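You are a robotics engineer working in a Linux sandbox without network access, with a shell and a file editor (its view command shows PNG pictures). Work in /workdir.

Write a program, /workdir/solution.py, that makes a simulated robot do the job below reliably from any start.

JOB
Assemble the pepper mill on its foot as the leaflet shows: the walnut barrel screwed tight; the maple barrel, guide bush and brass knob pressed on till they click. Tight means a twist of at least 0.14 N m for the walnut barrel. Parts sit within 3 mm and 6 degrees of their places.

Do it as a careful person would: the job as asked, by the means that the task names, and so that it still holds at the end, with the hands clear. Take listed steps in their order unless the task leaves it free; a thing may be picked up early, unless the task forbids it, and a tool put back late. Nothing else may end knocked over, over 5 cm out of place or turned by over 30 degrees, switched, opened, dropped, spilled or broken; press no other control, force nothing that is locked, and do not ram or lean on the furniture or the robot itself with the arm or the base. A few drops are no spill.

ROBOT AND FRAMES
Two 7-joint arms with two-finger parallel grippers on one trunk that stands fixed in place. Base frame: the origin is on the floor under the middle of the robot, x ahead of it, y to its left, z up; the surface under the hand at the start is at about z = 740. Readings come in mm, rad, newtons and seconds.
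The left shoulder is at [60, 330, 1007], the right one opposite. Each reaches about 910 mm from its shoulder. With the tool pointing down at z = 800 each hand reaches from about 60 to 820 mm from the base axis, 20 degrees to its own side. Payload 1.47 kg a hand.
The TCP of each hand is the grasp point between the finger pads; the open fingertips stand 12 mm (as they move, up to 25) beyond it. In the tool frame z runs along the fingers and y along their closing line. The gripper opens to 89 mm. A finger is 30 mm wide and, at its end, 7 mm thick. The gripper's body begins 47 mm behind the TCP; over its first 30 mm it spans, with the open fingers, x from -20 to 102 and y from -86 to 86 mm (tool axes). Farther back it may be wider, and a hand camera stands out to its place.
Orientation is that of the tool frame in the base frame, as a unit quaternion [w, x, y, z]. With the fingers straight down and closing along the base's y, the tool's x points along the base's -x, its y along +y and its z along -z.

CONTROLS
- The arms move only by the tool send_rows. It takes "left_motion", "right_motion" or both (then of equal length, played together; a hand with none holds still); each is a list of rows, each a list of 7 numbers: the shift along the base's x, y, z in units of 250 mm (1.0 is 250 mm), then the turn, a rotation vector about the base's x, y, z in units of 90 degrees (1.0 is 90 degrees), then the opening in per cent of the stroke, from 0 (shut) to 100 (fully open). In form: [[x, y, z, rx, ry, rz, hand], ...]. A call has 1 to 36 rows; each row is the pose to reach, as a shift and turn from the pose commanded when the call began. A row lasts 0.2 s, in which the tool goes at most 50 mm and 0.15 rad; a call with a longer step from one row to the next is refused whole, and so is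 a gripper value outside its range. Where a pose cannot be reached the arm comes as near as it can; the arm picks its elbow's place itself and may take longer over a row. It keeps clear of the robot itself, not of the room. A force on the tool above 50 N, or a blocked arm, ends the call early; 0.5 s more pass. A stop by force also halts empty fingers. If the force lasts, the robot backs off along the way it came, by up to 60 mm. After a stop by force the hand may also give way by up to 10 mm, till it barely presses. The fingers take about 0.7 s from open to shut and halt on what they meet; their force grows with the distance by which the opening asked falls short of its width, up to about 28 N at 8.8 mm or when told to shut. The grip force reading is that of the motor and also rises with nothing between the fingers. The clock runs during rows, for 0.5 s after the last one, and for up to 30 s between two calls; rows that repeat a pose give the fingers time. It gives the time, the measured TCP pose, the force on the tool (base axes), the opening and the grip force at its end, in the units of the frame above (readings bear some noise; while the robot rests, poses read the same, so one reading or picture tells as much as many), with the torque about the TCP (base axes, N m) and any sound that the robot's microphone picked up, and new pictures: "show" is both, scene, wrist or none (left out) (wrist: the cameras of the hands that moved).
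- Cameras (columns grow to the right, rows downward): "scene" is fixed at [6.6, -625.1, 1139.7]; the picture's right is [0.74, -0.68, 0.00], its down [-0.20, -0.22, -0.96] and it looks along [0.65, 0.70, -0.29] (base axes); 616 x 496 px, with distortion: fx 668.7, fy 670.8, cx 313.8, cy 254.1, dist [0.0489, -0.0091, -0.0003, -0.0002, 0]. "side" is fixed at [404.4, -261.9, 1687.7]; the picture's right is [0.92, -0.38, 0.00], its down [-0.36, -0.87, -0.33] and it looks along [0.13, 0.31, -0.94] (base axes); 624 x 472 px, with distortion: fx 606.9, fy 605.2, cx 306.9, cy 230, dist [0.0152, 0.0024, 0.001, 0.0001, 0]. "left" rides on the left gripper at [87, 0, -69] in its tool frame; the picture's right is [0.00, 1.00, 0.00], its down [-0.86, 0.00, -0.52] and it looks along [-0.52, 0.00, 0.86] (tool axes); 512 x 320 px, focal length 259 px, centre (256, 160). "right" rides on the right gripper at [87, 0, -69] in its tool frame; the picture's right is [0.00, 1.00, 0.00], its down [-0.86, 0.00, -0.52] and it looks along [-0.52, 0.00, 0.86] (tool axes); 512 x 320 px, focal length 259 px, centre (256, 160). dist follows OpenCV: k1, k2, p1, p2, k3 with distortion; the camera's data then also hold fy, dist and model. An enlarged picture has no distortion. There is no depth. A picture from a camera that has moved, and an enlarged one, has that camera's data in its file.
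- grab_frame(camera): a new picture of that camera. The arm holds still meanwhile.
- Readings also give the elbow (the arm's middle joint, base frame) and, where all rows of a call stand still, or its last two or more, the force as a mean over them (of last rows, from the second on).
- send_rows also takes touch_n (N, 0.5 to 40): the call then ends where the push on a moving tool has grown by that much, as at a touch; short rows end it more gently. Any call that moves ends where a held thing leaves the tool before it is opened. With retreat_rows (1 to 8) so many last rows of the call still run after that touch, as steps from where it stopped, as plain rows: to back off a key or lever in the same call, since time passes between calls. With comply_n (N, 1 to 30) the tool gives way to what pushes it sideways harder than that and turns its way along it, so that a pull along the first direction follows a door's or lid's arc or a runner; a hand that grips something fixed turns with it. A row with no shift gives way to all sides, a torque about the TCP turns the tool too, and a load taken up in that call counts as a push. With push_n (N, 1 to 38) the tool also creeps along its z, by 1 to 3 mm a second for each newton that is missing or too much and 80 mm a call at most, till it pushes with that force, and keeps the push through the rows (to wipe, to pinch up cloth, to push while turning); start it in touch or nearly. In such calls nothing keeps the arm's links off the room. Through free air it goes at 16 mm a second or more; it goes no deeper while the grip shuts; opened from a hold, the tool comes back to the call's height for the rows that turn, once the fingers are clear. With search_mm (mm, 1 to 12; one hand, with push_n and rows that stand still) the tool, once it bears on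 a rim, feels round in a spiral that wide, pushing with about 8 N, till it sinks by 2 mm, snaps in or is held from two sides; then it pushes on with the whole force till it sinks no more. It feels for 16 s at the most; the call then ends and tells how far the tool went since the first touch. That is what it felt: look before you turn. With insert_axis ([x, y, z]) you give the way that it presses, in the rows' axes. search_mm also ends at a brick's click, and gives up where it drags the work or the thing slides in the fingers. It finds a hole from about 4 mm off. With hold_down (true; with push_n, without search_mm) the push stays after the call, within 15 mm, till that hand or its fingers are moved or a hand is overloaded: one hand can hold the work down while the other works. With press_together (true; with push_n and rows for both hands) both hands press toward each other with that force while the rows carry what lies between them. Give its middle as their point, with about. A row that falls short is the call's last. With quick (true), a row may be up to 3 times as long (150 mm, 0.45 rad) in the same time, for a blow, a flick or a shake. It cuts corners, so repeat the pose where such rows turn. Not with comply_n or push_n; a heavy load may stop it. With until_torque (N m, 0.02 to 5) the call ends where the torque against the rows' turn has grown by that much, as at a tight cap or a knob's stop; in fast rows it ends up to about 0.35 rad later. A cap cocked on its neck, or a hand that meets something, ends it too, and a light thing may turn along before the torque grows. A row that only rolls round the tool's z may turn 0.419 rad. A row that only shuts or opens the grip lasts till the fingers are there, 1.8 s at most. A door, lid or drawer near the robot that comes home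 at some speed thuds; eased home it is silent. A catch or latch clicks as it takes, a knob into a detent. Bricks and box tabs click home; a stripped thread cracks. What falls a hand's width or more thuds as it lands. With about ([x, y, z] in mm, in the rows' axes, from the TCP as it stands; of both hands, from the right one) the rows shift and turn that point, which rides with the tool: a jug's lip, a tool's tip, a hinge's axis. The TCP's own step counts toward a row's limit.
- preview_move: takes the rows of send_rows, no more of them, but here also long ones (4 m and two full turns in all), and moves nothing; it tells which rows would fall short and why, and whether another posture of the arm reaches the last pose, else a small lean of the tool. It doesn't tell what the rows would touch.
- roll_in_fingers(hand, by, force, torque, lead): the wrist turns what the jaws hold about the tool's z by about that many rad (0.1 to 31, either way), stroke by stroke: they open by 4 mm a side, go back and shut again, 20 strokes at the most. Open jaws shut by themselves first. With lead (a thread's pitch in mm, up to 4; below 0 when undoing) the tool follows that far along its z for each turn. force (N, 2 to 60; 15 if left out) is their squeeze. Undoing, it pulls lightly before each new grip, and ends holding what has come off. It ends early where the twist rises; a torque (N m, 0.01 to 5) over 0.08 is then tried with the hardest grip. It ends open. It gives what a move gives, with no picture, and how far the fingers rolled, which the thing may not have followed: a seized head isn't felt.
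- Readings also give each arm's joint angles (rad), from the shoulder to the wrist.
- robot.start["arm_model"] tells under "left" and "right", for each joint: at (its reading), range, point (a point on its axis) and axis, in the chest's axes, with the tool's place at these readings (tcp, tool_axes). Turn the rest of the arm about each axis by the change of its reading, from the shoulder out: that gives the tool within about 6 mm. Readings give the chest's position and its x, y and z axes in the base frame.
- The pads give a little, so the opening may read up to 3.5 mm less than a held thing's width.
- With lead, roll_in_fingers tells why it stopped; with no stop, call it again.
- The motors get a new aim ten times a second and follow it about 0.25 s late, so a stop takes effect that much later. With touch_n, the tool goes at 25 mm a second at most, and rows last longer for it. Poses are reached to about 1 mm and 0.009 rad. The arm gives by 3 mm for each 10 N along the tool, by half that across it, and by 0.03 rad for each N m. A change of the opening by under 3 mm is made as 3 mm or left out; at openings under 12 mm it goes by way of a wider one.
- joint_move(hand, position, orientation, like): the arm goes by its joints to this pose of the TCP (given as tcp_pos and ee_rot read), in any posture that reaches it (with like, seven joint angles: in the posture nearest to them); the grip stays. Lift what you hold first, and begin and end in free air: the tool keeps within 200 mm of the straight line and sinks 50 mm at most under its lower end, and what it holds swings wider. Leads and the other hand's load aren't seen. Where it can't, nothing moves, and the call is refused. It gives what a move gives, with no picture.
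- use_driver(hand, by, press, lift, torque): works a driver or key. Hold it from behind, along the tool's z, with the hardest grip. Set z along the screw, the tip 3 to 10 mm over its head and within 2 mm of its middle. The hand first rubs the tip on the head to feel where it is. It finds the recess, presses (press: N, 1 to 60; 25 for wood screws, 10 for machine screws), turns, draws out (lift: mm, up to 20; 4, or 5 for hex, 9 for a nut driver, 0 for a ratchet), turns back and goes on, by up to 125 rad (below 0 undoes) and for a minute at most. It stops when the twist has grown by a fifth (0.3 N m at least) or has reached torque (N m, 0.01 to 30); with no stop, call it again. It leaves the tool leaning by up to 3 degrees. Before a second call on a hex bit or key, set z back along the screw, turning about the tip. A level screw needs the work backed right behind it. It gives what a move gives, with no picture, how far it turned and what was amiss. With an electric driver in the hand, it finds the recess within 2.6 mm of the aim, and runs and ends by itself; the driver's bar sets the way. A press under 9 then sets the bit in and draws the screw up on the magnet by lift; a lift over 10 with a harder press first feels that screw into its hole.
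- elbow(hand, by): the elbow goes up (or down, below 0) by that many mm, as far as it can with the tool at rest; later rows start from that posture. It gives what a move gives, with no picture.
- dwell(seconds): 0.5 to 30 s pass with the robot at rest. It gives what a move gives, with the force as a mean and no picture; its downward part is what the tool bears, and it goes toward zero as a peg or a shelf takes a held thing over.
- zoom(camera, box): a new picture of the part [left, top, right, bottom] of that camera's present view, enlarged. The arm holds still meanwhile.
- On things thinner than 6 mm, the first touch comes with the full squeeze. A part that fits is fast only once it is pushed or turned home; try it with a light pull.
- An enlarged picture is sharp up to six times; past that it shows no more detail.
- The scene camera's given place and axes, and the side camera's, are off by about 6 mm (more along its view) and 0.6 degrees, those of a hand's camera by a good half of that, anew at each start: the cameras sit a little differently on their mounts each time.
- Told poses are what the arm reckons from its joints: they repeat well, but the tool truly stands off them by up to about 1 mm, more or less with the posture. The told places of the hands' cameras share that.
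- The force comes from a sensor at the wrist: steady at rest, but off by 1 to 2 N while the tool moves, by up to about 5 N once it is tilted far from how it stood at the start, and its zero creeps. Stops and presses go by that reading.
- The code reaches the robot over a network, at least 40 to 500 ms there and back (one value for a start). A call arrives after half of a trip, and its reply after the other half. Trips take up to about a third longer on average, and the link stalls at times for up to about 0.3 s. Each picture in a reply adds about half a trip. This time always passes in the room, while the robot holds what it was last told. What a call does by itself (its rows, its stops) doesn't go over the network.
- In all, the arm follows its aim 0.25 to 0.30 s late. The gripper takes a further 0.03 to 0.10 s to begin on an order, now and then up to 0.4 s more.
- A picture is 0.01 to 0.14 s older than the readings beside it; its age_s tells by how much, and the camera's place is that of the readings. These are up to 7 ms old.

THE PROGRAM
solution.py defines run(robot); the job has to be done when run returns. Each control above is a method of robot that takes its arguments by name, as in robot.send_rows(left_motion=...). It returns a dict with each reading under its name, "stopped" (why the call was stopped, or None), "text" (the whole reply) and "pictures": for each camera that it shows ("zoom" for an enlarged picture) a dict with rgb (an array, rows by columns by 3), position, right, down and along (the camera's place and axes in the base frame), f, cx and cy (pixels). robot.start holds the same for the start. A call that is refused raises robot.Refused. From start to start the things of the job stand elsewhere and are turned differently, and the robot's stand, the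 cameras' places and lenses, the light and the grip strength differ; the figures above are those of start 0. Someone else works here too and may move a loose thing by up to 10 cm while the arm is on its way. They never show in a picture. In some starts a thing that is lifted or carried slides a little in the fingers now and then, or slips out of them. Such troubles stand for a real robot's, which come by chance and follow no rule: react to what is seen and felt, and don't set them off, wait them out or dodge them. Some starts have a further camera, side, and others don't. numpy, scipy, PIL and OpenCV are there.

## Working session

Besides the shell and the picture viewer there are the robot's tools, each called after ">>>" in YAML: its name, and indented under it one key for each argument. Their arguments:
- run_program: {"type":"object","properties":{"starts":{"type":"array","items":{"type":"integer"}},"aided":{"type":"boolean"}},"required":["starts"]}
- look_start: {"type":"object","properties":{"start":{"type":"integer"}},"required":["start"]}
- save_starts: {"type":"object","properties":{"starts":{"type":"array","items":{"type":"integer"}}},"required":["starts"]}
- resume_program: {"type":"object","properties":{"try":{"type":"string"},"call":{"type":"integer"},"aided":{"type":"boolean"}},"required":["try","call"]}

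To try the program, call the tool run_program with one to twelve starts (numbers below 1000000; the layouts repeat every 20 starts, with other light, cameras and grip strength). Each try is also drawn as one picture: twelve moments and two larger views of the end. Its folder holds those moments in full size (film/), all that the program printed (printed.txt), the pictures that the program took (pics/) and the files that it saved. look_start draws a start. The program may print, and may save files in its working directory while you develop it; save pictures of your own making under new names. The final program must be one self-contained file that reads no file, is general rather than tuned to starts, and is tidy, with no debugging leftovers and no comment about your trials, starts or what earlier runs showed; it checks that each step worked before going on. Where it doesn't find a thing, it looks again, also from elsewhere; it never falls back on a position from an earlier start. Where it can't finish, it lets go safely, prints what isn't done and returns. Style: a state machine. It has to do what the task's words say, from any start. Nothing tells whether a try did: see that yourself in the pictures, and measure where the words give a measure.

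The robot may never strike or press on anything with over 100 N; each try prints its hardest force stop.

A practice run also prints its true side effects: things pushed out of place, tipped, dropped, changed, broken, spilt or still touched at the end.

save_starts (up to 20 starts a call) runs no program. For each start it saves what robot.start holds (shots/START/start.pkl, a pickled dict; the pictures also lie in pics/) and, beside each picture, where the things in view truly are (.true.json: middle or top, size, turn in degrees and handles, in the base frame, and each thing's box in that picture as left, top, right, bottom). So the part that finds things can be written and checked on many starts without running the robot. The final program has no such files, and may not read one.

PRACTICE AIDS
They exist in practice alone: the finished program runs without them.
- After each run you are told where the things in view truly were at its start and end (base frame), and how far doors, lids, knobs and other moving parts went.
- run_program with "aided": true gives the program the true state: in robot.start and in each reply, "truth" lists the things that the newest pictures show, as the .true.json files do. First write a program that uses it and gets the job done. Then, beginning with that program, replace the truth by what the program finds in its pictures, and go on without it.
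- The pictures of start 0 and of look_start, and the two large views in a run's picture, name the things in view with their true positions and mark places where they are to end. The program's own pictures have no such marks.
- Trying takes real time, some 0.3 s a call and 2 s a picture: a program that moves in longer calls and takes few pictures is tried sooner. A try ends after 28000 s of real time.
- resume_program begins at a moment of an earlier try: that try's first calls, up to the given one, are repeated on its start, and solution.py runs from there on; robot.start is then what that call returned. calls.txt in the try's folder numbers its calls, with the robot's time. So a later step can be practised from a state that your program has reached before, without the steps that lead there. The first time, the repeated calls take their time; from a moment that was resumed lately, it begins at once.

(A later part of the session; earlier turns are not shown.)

```bash
cd /workdir && cat src/h_job.py
```

```text
# ---------------------------------------------------------------- the job

MOST_TRIES = 9      # for each part


class Job(Arms):
    """The state machine. Each state is a method that returns the next one, or None at the end.

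    Once:          find_board, find_fingers, survey, calibrate
    For each part: choose, sight_mill, pick, carry, aim, lower, check, then press or hold_mill and screw as needed
    On a setback:  recover, put_down, survey, search, inspect, return_to_mill
    At the end:    finish or give_up
    """

    def __init__(self, robot):
        super().__init__(robot, Board())
        self.robot = robot
        self.uncalibrated = list(self.hands)
        self.begin_part()

    def begin_part(self):
        self.name = next((name for name in PARTS if name not in self.board.built), None)
        self.part = PARTS.get(self.name)
        self.last_seen = None                           # its pose when it was last seen or felt
        self.doubtful = False                           # whether it may have fallen over
        self.in_vain, self.shunned = [], []             # places and grips that have let it down
        self.pick_rot = self.mill_rot = None
        self.entrance = None                            # follows the place where its underside enters the mill
        self.nudge = np.zeros(3)                        # from there, after a miss
        self.in_mill = self.tight = False
        self.gap = 0.0                                  # how far it stands over its place
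        self.tries = self.misses = self.presses = 0
        for hand in self.hands:
            hand.clicks = 0

    def run(self, state=None):
        state = state or self.find_board
        while state:
            try:
                state = state() if self.tries <= MOST_TRIES else self.give_up()
            except (Setback, self.robot.Refused) as trouble:
                self.note(trouble)
                state = self.recover
            except Stuck as trouble:
                print(f'Stuck: {trouble}')
                state = self.give_up

    def note(self, trouble):
        print(f'Setback: {trouble}')
        self.doubtful = self.tries > 0 or isinstance(trouble, Slipped)
        self.tries += 1
        if isinstance(trouble, Slipped):
            self.last_seen = pose_of(self.hand.pos)
            self.in_mill = np.linalg.norm((self.hand.pos - self.board.mill)[:2]) < 40
        elif not isinstance(trouble, Lost) and self.pick_rot is not None:
            self.shunned.append((self.hand, self.pick_rot))

    def next_step(self):
        if not self.name:
            return self.finish
        if self.in_mill:
            return self.return_to_mill
        return self.choose if self.name in self.board.loose and not self.doubtful else self.search

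    # ------------------------------------------------------------ states that find things

    def find_board(self):
        views = []
        for station in (None, (330, 140), (480, 200), (400, 380)):
            for hand in self.hands:
                if station:
                    place = np.array([station[0], station[1] * hand.sign, 1090])
                    hand.move(place, hand.downward(place))
                views.append(hand.look())
                if not station:
                    with suppress(self.robot.Refused):
                        hand.swing(hand.downward(hand.aim))
            corners = board_in(views, BOARD_HEIGHT)
            if corners is not None and cv2.contourArea(corners) > 105000:
                self.board.corners, self.board.middle = corners, corners.mean(0).astype(float)
                return self.find_fingers
        raise Stuck('the board is not to be seen')

    def find_fingers(self):
        for hand in self.hands:
            self.work_with(hand)
            hand.asked = 50
            for dx, dy in ((-180, 30), (-160, 110), (-210, -30)):
                place = np.r_[self.board.middle + [dx, dy * hand.sign], 965]
                self.travel(hand, place, hand.downward(place))
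                if hand.calibrate_place():
                    break
            else:
                raise Stuck(f'the {hand.side} camera does not show its fingers')
        return self.survey

    def survey(self):
        """Look over both halves of the board, from other places too while something is missing."""
        board, found = self.board, {}
        top = max(height + height_of(name) for name, height in board.built.items() if name != 'shaft')
        top = min(top, max(self.part.home, height_of('foot'))) if self.in_mill else top
        wanted = {name: (shape_of(name), PARTS[name].tint) for name in PARTS if name not in board.built}
        wanted['foot'] = stack_of(board.built, (0, top)), PARTS['foot'].tint if top < 30 and not self.in_mill else None
        if self.in_mill:
            del wanted[self.name]
        for dx, dy in ((-90, 110), (-50, 10), (-130, 170)):
            for hand in (self.hand, self.other):
                self.work_with(hand)
                centre = board.middle + [0, dy * hand.sign]
                place = np.r_[centre + [dx, 0], 1030]
                self.travel(hand, place, hand.downward(place))
                view = hand.look(np.array([[*centre + (x, y), BOARD_HEIGHT + 0.25 * (x + 140)]
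                                           for x, y in product((-140, 140), (-170, 170))]))
                for name, (score, pose) in things_in(view, wanted, board.corners).items():
                    found[name] = best_of([found.get(name, (0,)), (score - 0.001 * abs(pose[1] - centre[1]), pose)])
            if wanted.keys() - {self.name} <= found.keys():
                break
        if 'foot' not in found:
            raise Stuck('the mill foot cannot be found')
        board.loose = {name: pose_of(np.r_[pose[:2], board.floor(pose[None])]) for name, (_, pose) in found.items()}
        board.mill = board.loose.pop('foot')[:3]
        return self.calibrate

    def calibrate(self):
        """Let each camera see the foot from four places, to learn how it is turned on its mount."""
        board, rot, shape = self.board, attitude(0, 10), shape_of('foot')
        while self.uncalibrated:
            hand, sights = self.uncalibrated[-1], []
            self.work_with(hand)
            for offset in ((-250, 0, 360), (-195, 80, 285), (-195, -80, 285), (-170, 0, 270)):
                hand.move(board.mill + offset - rot @ hand.eye, rot)
                view = hand.look(shape.hull(pose_of(board.mill)), 14)
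                sights.append(sight_of('foot', shape, view, pose_of(board.mill), doubt(5, 3, 0.004)))
            board.mill = np.r_[hand.calibrate_turn(sights)[:2], BOARD_HEIGHT]
            self.uncalibrated.pop()
        return self.next_step()

    def search(self):
        """Look for the part in any attitude, patch by patch, from where it was last known outward."""
        board, shape, best = self.board, shape_of(self.name), (0.5, None)
        board.loose.pop(self.name, None)
        start = board.middle if self.last_seen is None else self.last_seen[:2]
        for step in sorted(product(range(-440, 441, 110), range(-600, 601, 200)), key=np.linalg.norm):
            if best[0] > 0.68 or depth_inside(board.corners, start + step) < -80:
                continue
            patch = np.array([[*start + step + corner, BOARD_HEIGHT] for corner in product((-80, 80), (-128, 128))])
            view = board.bare(self.look_down(patch))
            for score, pose, _ in sightings(shape, self.part.tint, view, board.corners, 170, ways_to_rest(self.name)):
                score -= 0.15 * sum(np.linalg.norm(shape.middle(pose) - place) < 15 for place in self.in_vain)
                best = best_of([best, (score, pose)])
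        if best[1] is None:
            print(f'The {self.part.title} is not on the board or near it')
            self.tries += 3
            self.in_mill = True
            return self.return_to_mill
        self.last_seen = best[1]
        return self.inspect

    def inspect(self):
        """Look down on the part from two sides, to be sure of it, of which end is which and of how it rests."""
        name, shape, sigma = self.name, shape_of(self.name), doubt(4, 3, 0.12)
        self.in_vain.append(shape.middle(self.last_seen))
        views = [self.look_down(shape.hull(self.last_seen), aside, 14) for aside in (0, 140)]
        ends = [self.last_seen, shape.flipped(self.last_seen)]
        _, pose = best_of((sum(locate(shape, view, end, sigma)[1] for view in views) + end[5] * (0.02 + (name in REVERSIBLE)), end)
                          for end in ends)
        sights = [sight_of(name, shape, view, pose, sigma) for view in views]
        low, high = (crossing([sight._replace(pose=pose_of(sight.pose[:3] + height * sight.pose[3:])) for sight in sights],
                              pose[:3] + height * pose[3:], [30, 30, 5]) for height in (0, shape.top))
        axis = unit(high - low)
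        axis = np.sign(axis[2]) * UP if abs(axis[2]) > 0.985 else axis
        pose = pose_of((low + high - shape.top * axis) / 2, axis)
        sunk = self.board.floor(shape.middle(pose)[None])[0] - shape.lowest(pose)
        self.board.loose[name] = pose_of(pose[:3] + (abs(sunk) < 3) * sunk * UP, axis)
        return self.choose

    # ------------------------------------------------------------ states that bring a part to the mill

    def choose(self):
        """Choose the hand, and its attitudes at the part and at the mill."""
        board, name, options = self.board, self.name, []
        for hand in self.hands:
            at_mill = [board.attitude_at_mill(hand, name, turns) for turns in (INWARD_TURNS, OUTWARD_TURNS)]
            for cost, pose, rot in ways_to_grip(hand, name, board.loose[name]):
                merit, mill_rot = at_mill[int(hand.turn(pose[:3], rot) > 180)]
                cost += 12 * sum(hand is other and np.trace(rot.T @ shunned) > 2.9 for other, shunned in self.shunned)
                options.append((merit + board.grip_merit(hand, name, pose, rot) - cost, hand, pose, rot, mill_rot))
        _, hand, self.last_seen, self.pick_rot, self.mill_rot = best_of(options)
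        self.work_with(hand)
        self.entrance = None
        fit_to_go_in = self.last_seen[5] > 0.98 or (name == 'shaft' and self.pick_rot[2, 0] > 0.3)
        return self.sight_mill if fit_to_go_in else self.pick

    def sight_mill(self):
        """See from two sides where the part has to enter."""
        hand, part, mill, rot = self.hand, self.part, self.board.mill, self.mill_rot
        on_rod, (ahead, left) = part.entry == ROD_TOP, heading(rot)
        self.entrance = Tracker('foot', self.board.stack_below(part.entry, part.entry), pose_of(mill + part.entry * UP),
                                0.03 if on_rod else 0.004)
        hand.asked = part.width + 18
        for side, spread in ((1, 5), (-1, 3)):
            stand = side * 40 * left if on_rod else side * 70 * left - 100 * ahead
            self.travel(hand, *grasp(self.name, pose_of(mill + (ROD_TOP + 27) * UP + stand), rot))
            self.entrance.look(hand, spread)
        return self.pick

    def pick(self):
        hand = self.hand
        pose = self.take(hand, self.name, shape_of(self.name), self.last_seen, self.pick_rot)
        if abs(pose[5]) < 0.7:
            squared = unit(pose[3:] - hand.rot[:, 1] * (pose[3:] @ hand.rot[:, 1]))
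            pose = swung(pose, self.part.grip + 8, squared)
        hand.hold(self.name, pose)
        self.board.loose.pop(self.name, None)
        self.in_vain = []
        return self.carry if self.entrance else self.put_down

    def carry(self):
        """Take the part low over the board to beside the mill, and from there to over its entrance."""
        hand, mill, (ahead, left) = self.hand, self.board.mill, heading(self.mill_rot)
        beside = mill + 60 * (np.sign((hand.pos - mill) @ left) * left - ahead)
        self.cross(hand, *hand.carrying(pose_of(beside), self.mill_rot))
        self.travel(hand, *hand.carrying(pose_of(self.entrance.pose[:3] + 12 * UP), self.mill_rot))
        return self.aim

    def see_load(self, view):
        """Note where the part now sits in the fingers."""
        hand, shape, before = self.hand, shape_of(self.name), self.hand.load_pose()
        others = [swung(before, self.part.grip + 4, turn_by(angle * hand.rot[:, 1]) @ before[3:])
                  for angle in (-0.12, 0.12, -0.24, 0.24)] + [pose_of(before[:3] - 5 * UP, before[3:])]
        sight = sight_of(self.name, shape, view, before, doubt(1.5, 1.5, 0.04), others)
        turned = np.linalg.norm(sight.pose[3:] - before[3:])
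        if turned < (0.1 if self.name in DOMED else 0.008 + 2 * shape.rough / shape.radius):
            sight, turned = sight._replace(pose=swung(sight.pose, shape.top / 2, before[3:])), 0
        slid = turned > 0.03 or abs(sight.pose[2] - before[2]) > 1
        hand.hold(self.name, pose_of(crossing([sight], before[:3], np.full(3, 2.0 if slid else 0.45)), sight.pose[3:]))
        if (self.mill_rot @ hand.load[2])[2] < np.cos(np.radians(9)):
            raise Lost(f'the {self.part.title} has turned in the fingers')

    def see_load_and_entrance(self):
        hand, entrance, shape = self.hand, self.entrance, shape_of(self.name)
        view = hand.look(np.vstack([entrance.shape.hull(entrance.pose), shape.hull(hand.load_pose())]), 6)
        self.see_load(view)
        entrance.see(view.behind(shape, hand.load_pose()), 1.5)

    def aim(self):
        """Bring the part right over its entrance, by how the camera sees the two together."""
        hand = self.hand
        for _ in range(3):
            self.see_load_and_entrance()
            goal = pose_of(self.entrance.pose[:3] + self.nudge + 6 * UP)
            miss = hand.load_pose() - goal
            hand.move(*hand.carrying(goal, self.mill_rot))
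            if np.linalg.norm(miss[:2]) < 1.0 and np.linalg.norm(miss[3:]) < 0.015:
                break
        return self.lower

    def lower(self):
        """Feel the part into its place, slowly where it enters and where it lands, and let go."""
        hand, part = self.hand, self.part

        def height():
            return hand.load_pose()[2] - self.entrance.pose[2] + part.entry

        def goes_down(goal, pace, gently=False):
            for _ in range(3):
                if height() < max(goal, part.rest) + 1.5:
                    break
                touched = hand.sink(np.r_[hand.aim[:2], hand.pos[2] + max(goal, part.rest - 2) - height()], pace)
                if touched and height() > part.rest + 1.5 and hand.push(2.2 if gently else 7, 3) < (3 if gently else 1):
                    return False
            return True

        loose_at_first = part.entry > part.rest + 2
        if not goes_down(part.entry - 6, 1.2, loose_at_first and self.misses < 3):
            return self.back_off
        if goes_down(part.rest + 10, 5.0) and goes_down(part.rest - 2, 1.5) and not loose_at_first:
            hand.push(10, 3)
        self.in_mill, self.gap = True, max(height(), part.home) - part.home
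        self.let_go(hand, part.width)
        return self.check

    def back_off(self):
        """Lift a part that has caught at its entrance. How it has tipped tells where to aim; else try each way in turn."""
        hand, (ahead, left), before = self.hand, heading(self.mill_rot), self.hand.load[2]
        hand.move(hand.aim + (self.entrance.pose[2] + 8 - hand.load_pose()[2]) * UP)
        self.misses += 1
        if self.misses % 6 == 0:
            self.nudge = np.zeros(3)
            raise Setback(f'the {self.part.title} does not enter')
        self.see_load_and_entrance()
        tipped = hand.rot @ (hand.load[2] - before) * [1, 1, 0]
        if np.linalg.norm(tipped) > 0.012:
            self.nudge = self.nudge + (0.4 if self.name in PEGS else -0.4) * unit(tipped)
        else:
            self.nudge = 0.8 * (0 * UP, ahead, -ahead, left, -left)[self.misses % 6 - 1]
        return self.aim

    # ------------------------------------------------------------ states that fasten a part

    def viewpoint(self, rot):
        return grasp(self.name, pose_of(self.board.mill + self.part.home * UP), rot)[0] - 65 * rot[:, 2]

    def return_to_mill(self):
        hand = self.nearest(self.board.mill)
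        self.work_with(hand)
        _, rot = self.board.attitude_at_mill(hand, self.name, INWARD_TURNS)
        hand.asked = self.part.width + 13
        self.travel(hand, self.viewpoint(rot), rot)
        return self.check

    def see_on_mill(self):
        """The part's pose on the mill. Notes where the mill is and how far the part stands over its place."""
        board, part, hand, shape = self.board, self.part, self.hand, shape_of(self.name)
        below, home = board.stack_below(part.home), pose_of(board.mill + part.home * UP)
        points = [below.hull(pose_of(board.mill)), shape.hull(home), shape.hull(pose_of(home[:3] + self.gap * UP))]
        view = hand.look(np.vstack(points), 8)
        foot = sight_of('foot', below, view.behind(shape, home), pose_of(board.mill), doubt(2.5, 0.6, 0.004)).pose
        board.mill, home = np.r_[foot[:2], BOARD_HEIGHT], foot[:3] + part.home * UP
        others = [pose_of(home + self.gap * UP)]
        if part.entry < ROD_TOP:
            others += [swung(pose_of(foot[:3] + max(part.entry - 6, part.home) * UP), 4, turn_by(0.22 * sign * axis) @ UP)
                       for axis in heading(hand.rot) for sign in (1, -1)]
        self.in_mill = False
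        pose = sight_of(self.name, shape, view.behind(below, foot), pose_of(home), doubt(0.3, 4, 0.05), others).pose
        self.in_mill, self.gap = True, pose[2] - home[2]
        return pose

    def check(self):
        """See how the part sits on the mill, and choose what it still needs."""
        name, part, pose = self.name, self.part, self.see_on_mill()
        upright = name in DOMED or pose[5] > np.cos(np.radians(4.5))
        seated = upright and self.gap < 1.8
        if not seated and part.entry < ROD_TOP and not self.presses and not (upright and part.straddle):
            print(f'The {part.title} sits askew')
            self.last_seen, self.pick_rot, self.entrance, self.in_mill = pose, self.hand.aim_rot, None, False
            return self.pick
        if name == 'walnut':
            if not (seated and self.tight):
                return self.hold_mill
        elif not seated or (part.clicks and not any(hand.clicks for hand in self.hands) and self.presses < 2):
            return self.press
        self.board.built[name] = part.home
        self.begin_part()
        return self.next_step()

    def press(self):
        """Set the fingertips on the part's top, either side of the shaft, and press it home."""
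        hand, part = self.hand, self.part
        self.presses += 1
        if self.presses > 3:
            raise Stuck(f'the {part.title} does not go home')
        rot, top = hand.aim_rot, self.board.mill + (part.home + self.gap + height_of(self.name)) * UP
        hand.grip(part.straddle)
        hand.move(grip_place(top, rot, part.straddle, 5, 0), rot, touch_n=TOUCH)
        if hand.sink(hand.aim - (10 + max(self.gap, 0)) * UP, 1.2):
            hand.push(HARDEST_PRESS if part.clicks else 10, 5 + max(self.gap, 0))
        hand.move(hand.aim + 5 * UP)
        hand.asked = part.width + 13
        hand.move(self.viewpoint(rot))
        return self.check

    def hold_mill(self):
        """For screwing, the hands face each other: the farther one takes the foot, the nearer one the barrel's neck."""
        board = self.board
        self.presses += 1
        if self.presses > 3:
            raise Stuck('the walnut barrel does not come tight')
        for hand in (self.hand, self.other):
            self.park(hand, 305)
        self.hand = self.nearest(board.mill)
        _, rot = board.attitude_at_mill(self.other, 'foot', (303, 313, 293, 323, 283), 42)
        shape = stack_of({**board.built, 'walnut': self.part.home + self.gap}, (0, 60))
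        board.mill = self.take(self.other, 'foot', shape, pose_of(board.mill), rot)[:3]
        self.last_seen = self.take(self.hand, 'walnut', Shape([OUTLINES['walnut']], (15, 70)),
                                   pose_of(board.mill + (self.part.home + self.gap) * UP),
                                   self.hand.attitude(board.mill, 315), 2.5)
        return self.screw

    def screw(self):
        """Turn the barrel clockwise, stroke by stroke, till it is tight."""
        turner, axis, drop = self.hand, self.last_seen[:3], 0.0
        first, last = turner.stroke_about(axis)
        arm = (turner.aim - axis) @ turner.aim_rot
        turns = (self.part.rest - self.part.home) / PITCH + 1
        for _ in range(int(turns * 360 / (first - last)) + 2):
            sweep = np.radians(turner.azimuth() - last)
            down = np.clip(self.gap - drop, 0, PITCH * sweep / (2 * np.pi))
            self.tight = turner.circle(axis, -sweep, down, 0.075, until_torque=0.14) and self.tighten(axis)
            if self.tight:
                break
            drop += down
            turner.grip(self.part.width + 11)
            turner.circle(axis, np.radians(first - turner.azimuth()), 0, 0.12)
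            turner.move(axis + attitude(first) @ arm - drop * UP, attitude(first))
            turner.grip(0)
        self.let_go(turner, self.part.width)
        self.let_go(self.other, PARTS['foot'].width)
        return self.check

    def twist(self, axis):
        """The clockwise torque on the barrel, as both wrists feel it."""
        reply, felt = self.robot.dwell(seconds=0.8), []
        for hand in (self.hand, self.other):
            hand.read(reply)
            felt.append(hand.torque[2] + np.cross(hand.pos - axis, hand.force)[2] / 1000)
        return (felt[0] - felt[1]) / 2

    def tighten(self, axis):
        """Creep on from a fresh grip. Tells whether the twist rose to what is needed."""
        self.hand.grip(self.part.width + 11)
        free = self.twist(axis)
        self.hand.grip(0)
        for _ in range(10):
            self.hand.circle(axis, -0.025, 0, 0.02, pressing=True)
            if self.twist(axis) - free > TIGHT:
                return True
        return False

    # ------------------------------------------------------------ states that set things right, and the end

    def free_hands(self):
        """Open the fingers of hands that are down among the things, and draw back from the mill."""
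        for hand in (self.hand, self.other):
            if hand.aim[2] < self.clear_level(hand, hand.aim, hand.aim_rot) - 10 and self.board.mill is not None:
                if np.linalg.norm((hand.aim - self.board.mill)[:2]) < 40:
                    self.let_go(hand, max(hand.opening, self.part.width if self.part else 0))
                else:
                    hand.grip(hand.opening + 13)

    def recover(self):
        if self.board.middle is None:
            return self.find_board
        if self.hand.load:
            return self.put_down
        self.free_hands()
        if self.board.mill is None:
            return self.find_fingers
        return self.survey if self.name else self.finish

    def put_down(self):
        """Set the load on a free spot: upright if the grip allows, else on its side and turned for a better grip."""
        board, hand, name, options = self.board, self.hand, self.name, []
        self.tries += 1
        self.in_mill, self.doubtful = False, True
        for spot, tilt, turn in product(board.free_spots(hand.pos), (TILT, TILT - 90), range(20, 341, 10)):
            rot, change = hand.attitude(spot, turn, tilt), abs(turn - hand.turn(hand.aim, hand.aim_rot))
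            axis = rot @ hand.load[2]
            if change > 110 or axis[2] < -0.7 or (axis[2] > 0.7 and name == 'shaft'):
                continue
            pose = shape_of(name).resting(spot, UP if axis[2] > 0.7 else unit(axis * [1, 1, 0]))
            worth = 40 if axis[2] > 0.7 else max(board.grip_merit(taker, name, *way) - cost for taker in self.hands
                                                 for cost, *way in ways_to_grip(taker, name, pose))
            pos, rot = hand.carrying(pose, rot)
            options.append((worth + board.merit(hand, hand.points(), pos, rot) - 0.02 * change, pose, pos, rot))
        _, self.last_seen, pos, rot = best_of(options)
        self.cross(hand, pos, rot)
        if not hand.sink(pos + 12 * UP, 5):
            hand.sink(pos - 2 * UP, 1.5)
        self.let_go(hand, self.part.width)
        return self.survey

    def finish(self):
        for hand in (self.hand, self.other):
            self.park(hand)

    def give_up(self):
        """Put down what is held, take the hands away and tell what is left."""
        try:
            if self.hand.load:
                self.put_down()
            if self.board.middle is not None:
                self.free_hands()
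                self.finish()
        except (Setback, self.robot.Refused) as trouble:
            print(f'The hands are not clear: {trouble}')
        left = [part.title for name, part in PARTS.items() if name not in self.board.built]
        print('Not done: ' + (', '.join(left) or 'parking the hands'))


def run(robot):
    Job(robot).run()
```

```bash
cd /workdir && cat src/a_head.py src/b_shapes.py src/e_hand.py
```

```text
"""Assembles the pepper mill on its foot, in the order of the leaflet.

The hand cameras find every part by fitting its turned outline to the edges in a picture.
A state machine then takes each part through pick, aim, lower, screw or press, and check.
Lengths are in mm; places are in the base frame unless they are said to be in the tool's.
"""

from collections import namedtuple
from contextlib import suppress
from functools import lru_cache
from itertools import product

import cv2
import numpy as np
from scipy.spatial.transform import Rotation

UP = np.array([0.0, 0.0, 1.0])
TABLE_HEIGHT = 740.0
BOARD_HEIGHT = 754.0    # measured again with each part
TILT = 37               # the hands lean so far that the shaft passes beside them
ROD_TOP = 168.0         # the shaft's tip over the foot's underside
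PITCH = 2.5             # of the walnut barrel's thread
TIGHT = 0.18            # N m, with a margin over the 0.14 asked for
HARDEST_PRESS = 40.0    # N

# width: between the fingers. grip, back: the fingers' lowest corner over the part's underside and short of its
# axis. entry, rest, home: its underside over the foot's where it starts to engage, where its weight takes it and
# where it ends. straddle: the opening that sets the fingertips on its top. tint: see tint_of.
Part = namedtuple('Part', 'title width grip back entry rest home straddle clicks tint')
PARTS = {
    'foot': Part('mill foot', 56.8, 1.5, 12, 0, 0, 0, None, False, (-0.57, 0.02, -0.11)),
    'shaft': Part('grinder shaft', 6, 33, 12, 16, 8, 8, None, False, (-0.38, -0.04, -0.08)),
    'coil': Part('coil spring', 12, 2, 3, ROD_TOP, 22, 22, 10, False, (-0.16, -0.06, -0.11)),
    'burr': Part('ring burr', 32, 15.5, 2, 15, 8, 8, 24, False, (-0.08, -0.07, -0.15)),
    'seat': Part('blue spring seat', 28, 0.3, 1.5, ROD_TOP, 36, 36, 10, False, (-0.41, -0.23, -0.40)),
    'walnut': Part('walnut barrel', 33.8, 53.5, 3, 32, 20, 15, 24, False, (-0.61, 0.01, -0.10)),
    'band': Part('purple band', 47, 0.3, 1, 84, 67, 67, 37, False, (-0.31, 0.04, -0.17)),
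    'maple': Part('maple barrel', 53, 22, 3, 84, 83, 75, 28, True, (-0.06, -0.03, -0.04)),
    'bush': Part('guide bush', 32, 7.3, 1.5, ROD_TOP, 112, 110, 12, True, (-0.51, -0.09, -0.19)),
    'head': Part('domed head', 55, 4, 2, ROD_TOP, 117, 117, 10, False, (-0.47, 0.03, -0.10)),
    'collar': Part('steel collar', 26, 0.3, 1, ROD_TOP, 151, 151, 10, False, (-0.11, -0.07, -0.14)),
    'knob': Part('brass knob', 20, 2, 2, ROD_TOP, 161, 159, 0, True, (-0.25, 0.05, 0.16)),
}

DOMED = ('head', 'knob')        # their outlines hardly show a lean
PEGS = ('shaft', 'burr', 'walnut')  # go into something; the others go over something
SPRINGY = ('coil',)             # held gently
REVERSIBLE = ('coil', 'band')   # the same either way up

# (radius, height) outlines in mm, from each part's underside; the shaft's from the underside of its cone.
OUTLINES = {
    'foot': [(3.2, 0), (28, 0), (28.3, 6), (28.4, 12), (28.3, 16.4), (27.2, 18), (28.2, 20.3), (27.45, 24),
             (22.1, 24), (21.35, 22.4), (21.35, 15), (16.35, 15), (16.35, 8.1), (3.2, 8.1)],
    'shaft': [(0, 0), (10.85, 0), (10.85, 3.7), (5.55, 14), (3, 14), (3, 158.5), (1.55, 160), (0, 160)],
    'coil': [(5.2, 0.25), (5.8, 0.8), (5.8, 13.2), (5.2, 13.75), (4.5, 13.2), (4.5, 0.8)],
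    'burr': [(11.5, 0), (15.2, 0), (16, 0.8), (16, 22.2), (15.2, 23), (12.5, 23), (11.5, 22)],
    'seat': [(3.3, 0), (13.6, 0), (14, 0.4), (14, 8), (12.5, 8), (12.5, 2), (6, 2), (6, 8), (3.3, 8)],
    'walnut': [(17, 0), (20.3, 0), (20.3, 8.9), (27.35, 8.9), (27.5, 13.5), (26.2, 19.6), (25, 25), (24, 30),
               (23.2, 35), (22.3, 40), (22, 47), (22.45, 52), (16.9, 52), (16.9, 68), (15.9, 69), (12.25, 69),
               (12.25, 40), (17, 30)],
    'band': [(18.1, 0), (22.7, 0), (23.45, 0.8), (23.45, 7.2), (22.7, 8), (18.1, 8), (17.25, 7.2), (17.25, 0.8)],
    'maple': [(17.1, 0), (22.5, 0), (22.75, 6), (23.05, 10), (23.7, 14), (24.6, 19), (25.7, 24), (26.6, 32),
              (26.4, 37), (25.6, 42), (13.15, 42), (12.35, 41.1), (12.35, 14), (17.1, 14)],
    'bush': [(3.3, 0), (11, 0), (11.9, 0.9), (11.9, 7), (16, 7), (16, 15), (15, 16), (3.3, 16)],
    'head': [(3.4, 0), (22.9, 0), (25.05, 3.2), (26.2, 5.5), (27.1, 8.5), (27.4, 12), (27.2, 16), (26.5, 20.8),
             (24.6, 25.7), (22.65, 28.55), (20.45, 30.85), (17.65, 32.5), (14, 34), (3.4, 34)],
    'collar': [(3.25, 0), (12.2, 0), (13, 0.8), (13, 7.2), (12.2, 8), (4.45, 8), (3.25, 6.7)],
    'knob': [(3, 0), (9.5, 0), (9.95, 0.5), (9.95, 12.9), (9.35, 14.7), (8.6, 16.3), (5.3, 18.45), (0, 19.05),
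             (0, 10), (3, 10)],
}


# ---------------------------------------------------------------- the hands

CAMERA_PLACE = np.array([86.5, 0.0, -69.5])
CAMERA_AXES = unit(np.array([[0, 1, 0], [-0.857, 0, -0.516], [-0.516, 0, 0.857]]))
CAMERA_FOCAL, CAMERA_SIZE = 259.0, np.array([512, 320])
STROKE = 88.8
WRIST_BEHIND, WRIST_REACH = 274.0, 690.0    # the wrist's distance from the TCP, and its greatest from the shoulder
TOUCH = 4.0     # N
STICTION = 0.4  # mm that a hand may stop off its aim
GIVE = 0.25     # mm that a hand drifts from its shoulder for each mm that it is pressed down
# Edges of a finger that its camera sees, in tool axes from the middle of the pad's end.
FINGER_EDGES = np.array([[(14.87, 2.8, -1.44), (14.87, 6, -1.44)], [(15.87, 6.95, -5), (15.87, 6.95, -16)],
                         [(7.9, 12, -12), (7.9, 13.5, -12)], [(7.92, 13.9, -17), (7.92, 13.9, -30)],
                         [(10, 0.1, -1.44), (-10, 0.1, -1.44)], [(-14.6, 0.1, -6), (-14.6, 0.1, -30)]])
# Boxes (two corners, tool axes) round the gripper's body, the wrist, the plug and the camera.
BODY_BOXES = np.array([[(-25, -52, -140), (25, 52, -47)], [(-45, -45, -260), (45, 45, -125)],
                       [(-56, -18, -119), (-25, 18, -77)], [(25, -14, -100), (98, 14, -62)],
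                       [(98, -14, -100), (112, 14, -80)]], float)


class Stuck(Exception):
    """The job cannot go on."""


class Setback(Exception):
    """A step did not work and is to be tried again."""


class Lost(Setback):
    """A thing is no longer where it was seen."""


class Slipped(Lost):
    """A part has left the fingers."""


def attitude(azimuth, tilt=TILT):
    """The tool pointing down and leaning toward the azimuth (degrees), its camera underneath."""
    return Rotation.from_euler('yz', [-tilt, azimuth], degrees=True).as_matrix() @ np.diag([-1.0, 1, -1])


def heading(rot):
    """Level unit vectors ahead of the tool and to its left."""
    left = unit(rot[:, 1] * [1, 1, 0])
    return np.cross(left, UP), left


def azimuth_of(vector):
    return np.degrees(np.arctan2(vector[1], vector[0]))


def finger_end(opening):
    return np.sqrt(55 ** 2 - (opening / 2 - 8.9) ** 2) - 30


def grip_place(spot, rot, width, grip, back):
    """The TCP that puts the fingers' lowest corner so far over a spot and so far short of it."""
    return spot + grip * UP - back * heading(rot)[0] - rot @ [15, 0, finger_end(width)]


def grasp(name, pose, rot, higher=0.0):
    """The tool's pose, near rot, that grips a part: standing, upside down, or lying along the tool's heading."""
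    part, axis = PARTS[name], pose[3:]
    if abs(axis[2]) > 0.7:
        spot, grip = (pose[:3], part.grip) if axis[2] > 0 else (pose[:3] + height_of(name) * axis, 0.5)
        turn = turn_onto(UP, np.sign(axis[2]) * axis)
        return spot + turn @ grip_place(np.zeros(3), rot, part.width, grip + higher, part.back), turn @ rot
    spot = pose[:3] + axis * max(part.grip + part.back * np.tan(np.radians(TILT)), min(height_of(name) - 5, 9))
    height = spot[2] - shape_of(name).lowest(pose) - 0.7
    if rot[2, 0] < 0.3:
        return spot + 15 * axis - rot @ [0, 0, finger_end(part.width) - min(height, 10)], rot
    return spot - rot @ [min(height / rot[2, 0] - 15, 12), 0, finger_end(part.width)], rot


def finger_boxes(opening):
    y, z = opening / 2, finger_end(opening)
    boxes = np.array([[(-16, y, z - 45), (16, y + 7, z)], [(-8, y + 7, z - 60), (8, y + 14, z - 12)],
                      [(-20, y + 3, -75), (20, 56 + 0.34 * opening, z - 42)]])
    return np.vstack([boxes, np.sort(boxes * [1, -1, 1], 1)])


@lru_cache(maxsize=64)
def hand_points(opening):
    """Points all over the hand, in tool axes."""
    points = []
    for low, high in np.vstack([finger_boxes(opening), BODY_BOXES]):
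        grid = np.stack(np.meshgrid(*[np.linspace(a, b, int((b - a) / 7) + 2) for a, b in zip(low, high)]), -1)
        points.append(grid[((grid == low) | (grid == high)).any(-1)])
    return np.vstack(points)


def part_points(name, pose):
    """Points all over a part, the shaft's stub included."""
    outline = np.array([(3, -7)] * (name == 'shaft') + OUTLINES[name])
    r, z = np.linspace(outline[:-1], outline[1:], 8).reshape(-1, 2).T
    rings = [np.c_[r * np.cos(phi), r * np.sin(phi), z] for phi in np.arange(8) * np.pi / 4]
    return np.vstack(rings) @ lean(pose).T + pose[:3]


class Fingers(Shape):
    """The fingers as a shape to fit, in tool axes."""
    radius, bottom, top, rough = 40, 10, 10, 0.06

    def __init__(self, opening):
        ends = FINGER_EDGES + [0, opening / 2, finger_end(opening)]
        ends = np.vstack([ends, ends * [1, -1, 1]])
        self.points = np.linspace(ends[:, 0], ends[:, 1], 10).reshape(-1, 3)
        self.tangents = np.tile(unit(ends[:, 1] - ends[:, 0]), (10, 1))

    def edges(self, eye, step):
        return self.points, self.tangents


class Hand:
    """One arm with its gripper and camera. pos and rot are measured, aim and aim_rot commanded."""

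    def __init__(self, robot, side):
        self.robot, self.side, self.sign = robot, side, 1 if side == 'left' else -1
        self.shoulder = np.array([60, 330 * self.sign, 1007])
        self.eye, self.axes = CAMERA_PLACE, CAMERA_AXES
        self.bias = np.zeros(3)
        self.load = None
        self.clicks = 0
        self.read(robot.start)
        self.aim, self.aim_rot, self.asked = self.pos, self.rot, self.opening

    def read(self, reply):
        self.pos = np.array(reply[self.side + '_tcp_pos']) + self.bias
        self.rot = Rotation.from_quat(np.roll(reply[self.side + '_ee_rot'], -1)).as_matrix()
        self.opening = reply[self.side + '_opening']
        self.joints, self.elbow = reply[self.side + '_joint angles'], reply[self.side + '_elbow']
        self.force = np.array(reply[self.side + '_wrist_force'])
        self.torque = np.array(reply[self.side + '_ft_torque'])
        self.listen(reply)

    def listen(self, reply):
        heard = ' '.join(line for line in (reply.get('text') or '').splitlines() if line.startswith('heard'))
        self.clicks += 'snap' in heard or 'click' in heard

    def plane(self, point):
        """Azimuth of the arm's plane: from the shoulder to a point."""
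        return azimuth_of(point - self.shoulder)

    def azimuth(self):
        return azimuth_of(heading(self.aim_rot)[0])

    def turn(self, pos, rot):
        """How far the tool's heading is turned inward from the arm's plane. The last joint stops short of 0 and 360."""
        return self.sign * (azimuth_of(heading(rot)[0]) - self.plane(pos)) % 360

    def attitude(self, place, turn, tilt=TILT):
        return attitude(self.plane(place) + self.sign * turn, tilt)

    def downward(self, place):
        """Pointing down, with the camera looking as nearly ahead as the last joint allows."""
        return self.attitude(place, max(25, -self.sign * self.plane(place)), 0)

    def strain(self, pos, rot):
        """By how much a pose, or the way up from it, is beyond what the arm does well."""
        wrist, turn = pos - WRIST_BEHIND * rot[:, 2], abs(self.turn(pos, rot) - 180)
        least, most = (0, 155) if abs(rot[2, 0]) < 0.3 else (90, 165) if rot[2, 0] < 0 else (35, 105)
        return max(0, least - turn, turn - most, abs(self.sign * wrist[1] - 140) - 290,
                   200 - np.linalg.norm(wrist - self.shoulder), np.linalg.norm(wrist + 200 * UP - self.shoulder) - WRIST_REACH)

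    def stroke_about(self, axis):
        """The highest and lowest azimuth that the hand, turned outward, reaches round an upright axis."""
        distance, behind = np.linalg.norm((axis - self.shoulder)[:2]), WRIST_BEHIND * np.sin(np.radians(TILT))
        cos = (distance ** 2 + behind ** 2 - WRIST_REACH ** 2) / (2 * distance * behind)
        offsets = np.array([22, np.degrees(np.arccos(np.clip(cos, 0, 0.5)))])
        return sorted(np.clip(self.plane(axis) - self.sign * offsets, -125, 125), reverse=True)

    def send(self, shifts, turns=None, pressing=False, **options):
        """Play rows of shifts and turns. Tells whether the call was stopped."""
        turns = np.zeros_like(shifts) if turns is None else turns
        rows = np.c_[shifts / 250, turns / (np.pi / 2), np.full(len(shifts), min(100 * self.asked / STROKE, 100))]
        reply = self.robot.send_rows(**{self.side + '_motion': rows.tolist()}, **options)
        if not self.load and 'left the tool' in (reply['stopped'] or ''):
            reply = self.robot.send_rows(**{self.side + '_motion': rows.tolist()}, **options)
        self.read(reply)
        self.aim, self.aim_rot = self.aim + shifts[-1], turn_by(turns[-1]) @ self.aim_rot
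        if reply['stopped'] or not pressing:
            gain = 1 if reply['stopped'] or np.linalg.norm(self.pos - self.aim) > 3 else 0.25
            self.aim = self.pos - (1 - gain) * np.clip(self.pos - self.aim, -STICTION, STICTION)
            self.aim_rot = turn_by(gain * Rotation.from_matrix(self.rot @ self.aim_rot.T).as_rotvec()) @ self.aim_rot
        if self.load and self.is_empty(self.load[0]):
            title, self.load = PARTS[self.load[0]].title, None
            raise Slipped(f'the {title} slipped out of the fingers')
        return bool(reply['stopped'])

    def is_empty(self, name):
        """Whether the fingers have shut further than the part would let them."""
        return self.opening < max(PARTS[name].width - 4.5, self.asked + 0.8)

    def move(self, pos, rot=None, **options):
        """Go straight to a pose, easing in and out."""
        rot = self.aim_rot if rot is None else rot
        for _ in range(4):
            shift, turn = pos - self.aim, Rotation.from_matrix(rot @ self.aim_rot.T).as_rotvec()
            if np.linalg.norm(shift) < 0.3 and np.linalg.norm(turn) < 0.003:
                return
            count = int(max(np.linalg.norm(shift) / (20 if self.load else 28), np.linalg.norm(turn) / 0.085)) + 2
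            share = (1 - np.cos(np.pi * np.arange(1, min(count, 36) + 1) / min(count, 36)))[:, None] / 2
            share *= min(1, 36 / count)
            if self.send(share * shift, share * turn, **options):
                raise Setback(f'something is in the way of the {self.side} hand')
            if count <= 36 and np.linalg.norm(pos - self.pos) < 2.5:
                return
        raise Setback(f'the {self.side} hand cannot reach its place')

    def sink(self, pos, pace):
        """Go to a place at so many mm a row, or till the hand touches. Tells whether it touched."""
        count = min(int(np.linalg.norm(pos - self.aim) / pace) + 1, 36)
        return self.send(np.arange(1, count + 1)[:, None] / count * (pos - self.aim), touch_n=TOUCH)

    def circle(self, axis, angle, down, pace, **options):
        """Turn about an upright axis at so many rad a row, sinking on the way. Tells whether it was stopped."""
        count = int(abs(angle) / pace) + 1
        share, arm = np.arange(1, count + 1)[:, None] / count, self.aim - axis
        return self.send(Rotation.from_rotvec(share * angle * UP).apply(arm) - arm - share * down * UP,
                         share * angle * UP, **options)

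    def stand(self):
        """Rest for a steady reading."""
        self.send(np.zeros((3, 3)), pressing=True)

    def push(self, force, depth):
        """Press straight down to a force, a depth or a little past a click, and ease off. Tells how far it sank."""
        self.stand()
        start, zero, clicks = self.pos, self.force, self.clicks
        outward = unit((start - self.shoulder) * [1, 1, 0])
        for _ in range(30):
            felt, drift = self.force - zero, self.pos - start
            if self.clicks > clicks:
                force, clicks = min(force, felt[2] + 6), self.clicks
            if felt[2] > force - 0.5 or -drift[2] > depth:
                break
            step = np.clip((force - felt[2]) / 3, 1, 4)
            sideways = (0.15 * felt - 0.4 * drift) * [1, 1, 0] - GIVE * step * outward
            if self.send(np.array([[0.5], [1], [1], [1]]) * (sideways - step * UP), pressing=True):
                break
        sunk = start[2] - self.pos[2]
        self.send(np.arange(1, 5)[:, None] / 4 * (start - (sunk - 0.3) * UP - self.aim))
        return sunk

    def grip(self, opening):
        self.asked = min(opening, STROKE)
        self.send(np.zeros((3, 3)))

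    def swing(self, rot):
        """Go by the joints to an attitude at the same place, in the posture that has the elbow up."""
        wrist = self.aim - WRIST_BEHIND * rot[:, 2]
        like = [-self.sign * np.radians(self.plane(wrist)), 0.2, 0, 1.9, 0, 1, np.radians(self.turn(self.aim, rot) - 180)]
        self.read(self.robot.joint_move(hand=self.side, position=self.aim.tolist(), like=like,
                                        orientation=np.roll(Rotation.from_matrix(rot).as_quat(), 1).tolist()))
        self.aim, self.aim_rot = self.pos, self.rot

    def settle(self):
        """Bring the elbow back up if it has wandered, and if the arm can do that here."""
        if abs(self.joints[2]) > 0.9 or abs(self.elbow[1]) > 440:
            with suppress(Setback, self.robot.Refused):
                self.move(self.aim + 50 * UP)
                self.swing(self.aim_rot)

    def hold(self, name, pose):
        """Note where a part with that pose sits in the tool."""
        self.load = name, (pose[:3] - self.pos) @ self.rot, pose[3:] @ self.rot

    def load_pose(self):
        return pose_of(self.pos + self.rot @ self.load[1], self.rot @ self.load[2])

    def carrying(self, pose, rot):
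        """The tool's pose, near rot, that gives the load a pose."""
        rot = turn_onto(rot @ self.load[2], pose[3:]) @ rot
        return pose[:3] - rot @ self.load[1], rot

    def points(self):
        """Points of the hand and its load, in tool axes."""
        points = hand_points(max(self.opening, self.asked))
        return np.vstack([points, part_points(self.load[0], pose_of(*self.load[1:]))]) if self.load else points

    def picture(self, box):
        """An enlarged picture, as a view in tool axes. Its camera's place tells the hand's pose best."""
        reply = self.robot.zoom(camera=self.side, box=[int(round(edge)) for edge in box])
        self.listen(reply)
        picture = reply['pictures']['zoom']
        self.rot = Rotation.from_matrix(np.array([picture[key] for key in ('right', 'down', 'along')]).T
                                        @ CAMERA_AXES).as_matrix()
        pos = picture['position'] - self.rot @ CAMERA_PLACE
        change = 0.5 * (pos - self.pos)
        self.pos, self.bias, self.aim = pos, self.bias + change, self.aim + 0.5 * change
        image = np.log(picture['rgb'].astype(np.float32) + 40)
        return View(image, self.eye, self.axes, picture['f'], (picture['cx'] - 0.5, picture['cy'] - 0.5))

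    def look(self, points=None, margin=0):
        """A view in the base frame, enlarged on the points and a margin round them."""
        middle, half = CAMERA_SIZE / 2, CAMERA_SIZE / 2
        if points is not None:
            seen = ((points - self.pos) @ self.rot - self.eye) @ self.axes.T
            pixels = np.vstack([CAMERA_FOCAL * (seen[:, :2] + side) / np.maximum(seen[:, 2:], 20) for side in (-margin, margin)])
            low, high = (np.clip(edge + middle, 0, CAMERA_SIZE) for edge in (pixels.min(0), pixels.max(0)))
            half = half * np.clip(((high - low) / CAMERA_SIZE).max(), 1 / 6, 1)
            middle = np.clip((low + high) / 2, half, CAMERA_SIZE - half)
        view = self.picture(np.r_[middle - half, middle + half])
        pos, rot, boxes = self.pos, self.rot, finger_boxes(self.opening) + [[-0.7], [0.7]]

        def blocked(places):
            way = ((places - pos) @ rot - self.eye)[:, None, None]
            crossings = (boxes - self.eye) / np.where(way == 0, 1e-9, way)
            enter, leave = crossings.min(2).max(2), crossings.max(2).min(2)
            return ((enter < leave) & (enter < 1) & (leave > 0)).any(1)
        return View(view.image, pos + rot @ self.eye, self.axes @ rot.T, view.focal, view.centre, blocked)

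    def calibrate_place(self):
        """Find where the camera sits from how it sees the fingers. Tells whether it saw them."""
        view = self.picture([106, 132, 406, 320])
        fits = [locate(Fingers(self.opening), view, pose_of(depth * self.axes[2]), doubt(4, 4, 1e-5))
                for depth in (-6, 0, 6)]
        pose, share = max(fits, key=lambda fit: fit[1])
        if share > 0.55:
            self.eye = self.eye - pose[:3]
        return share > 0.55

    def calibrate_turn(self, sights):
        """Find how the camera is turned from sights of one thing, all taken in one attitude. Gives its place."""
        rows = [sight.weight @ np.c_[np.eye(3), np.cross(np.eye(3), sight.pose[:3] - sight.eye)] for sight in sights]
        rows = np.vstack(rows + [np.c_[np.zeros((3, 3)), np.eye(3) / 0.008]])
        sides = np.hstack([sight.weight @ sight.pose[:3] for sight in sights] + [np.zeros(3)])
        answer = np.linalg.lstsq(rows, sides, rcond=None)[0]
        if abs(rows @ answer - sides).max() > 4:
            raise Lost('the mill foot was moved')
        turn, tips = turn_by(answer[3:] @ self.rot).T, np.array([0, 0, 15.0])
        eye, self.axes = tips + turn.T @ (self.eye - tips), self.axes @ turn
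        self.eye, shift = eye, self.rot @ (eye - self.eye)
        return answer[:3] + shift
```

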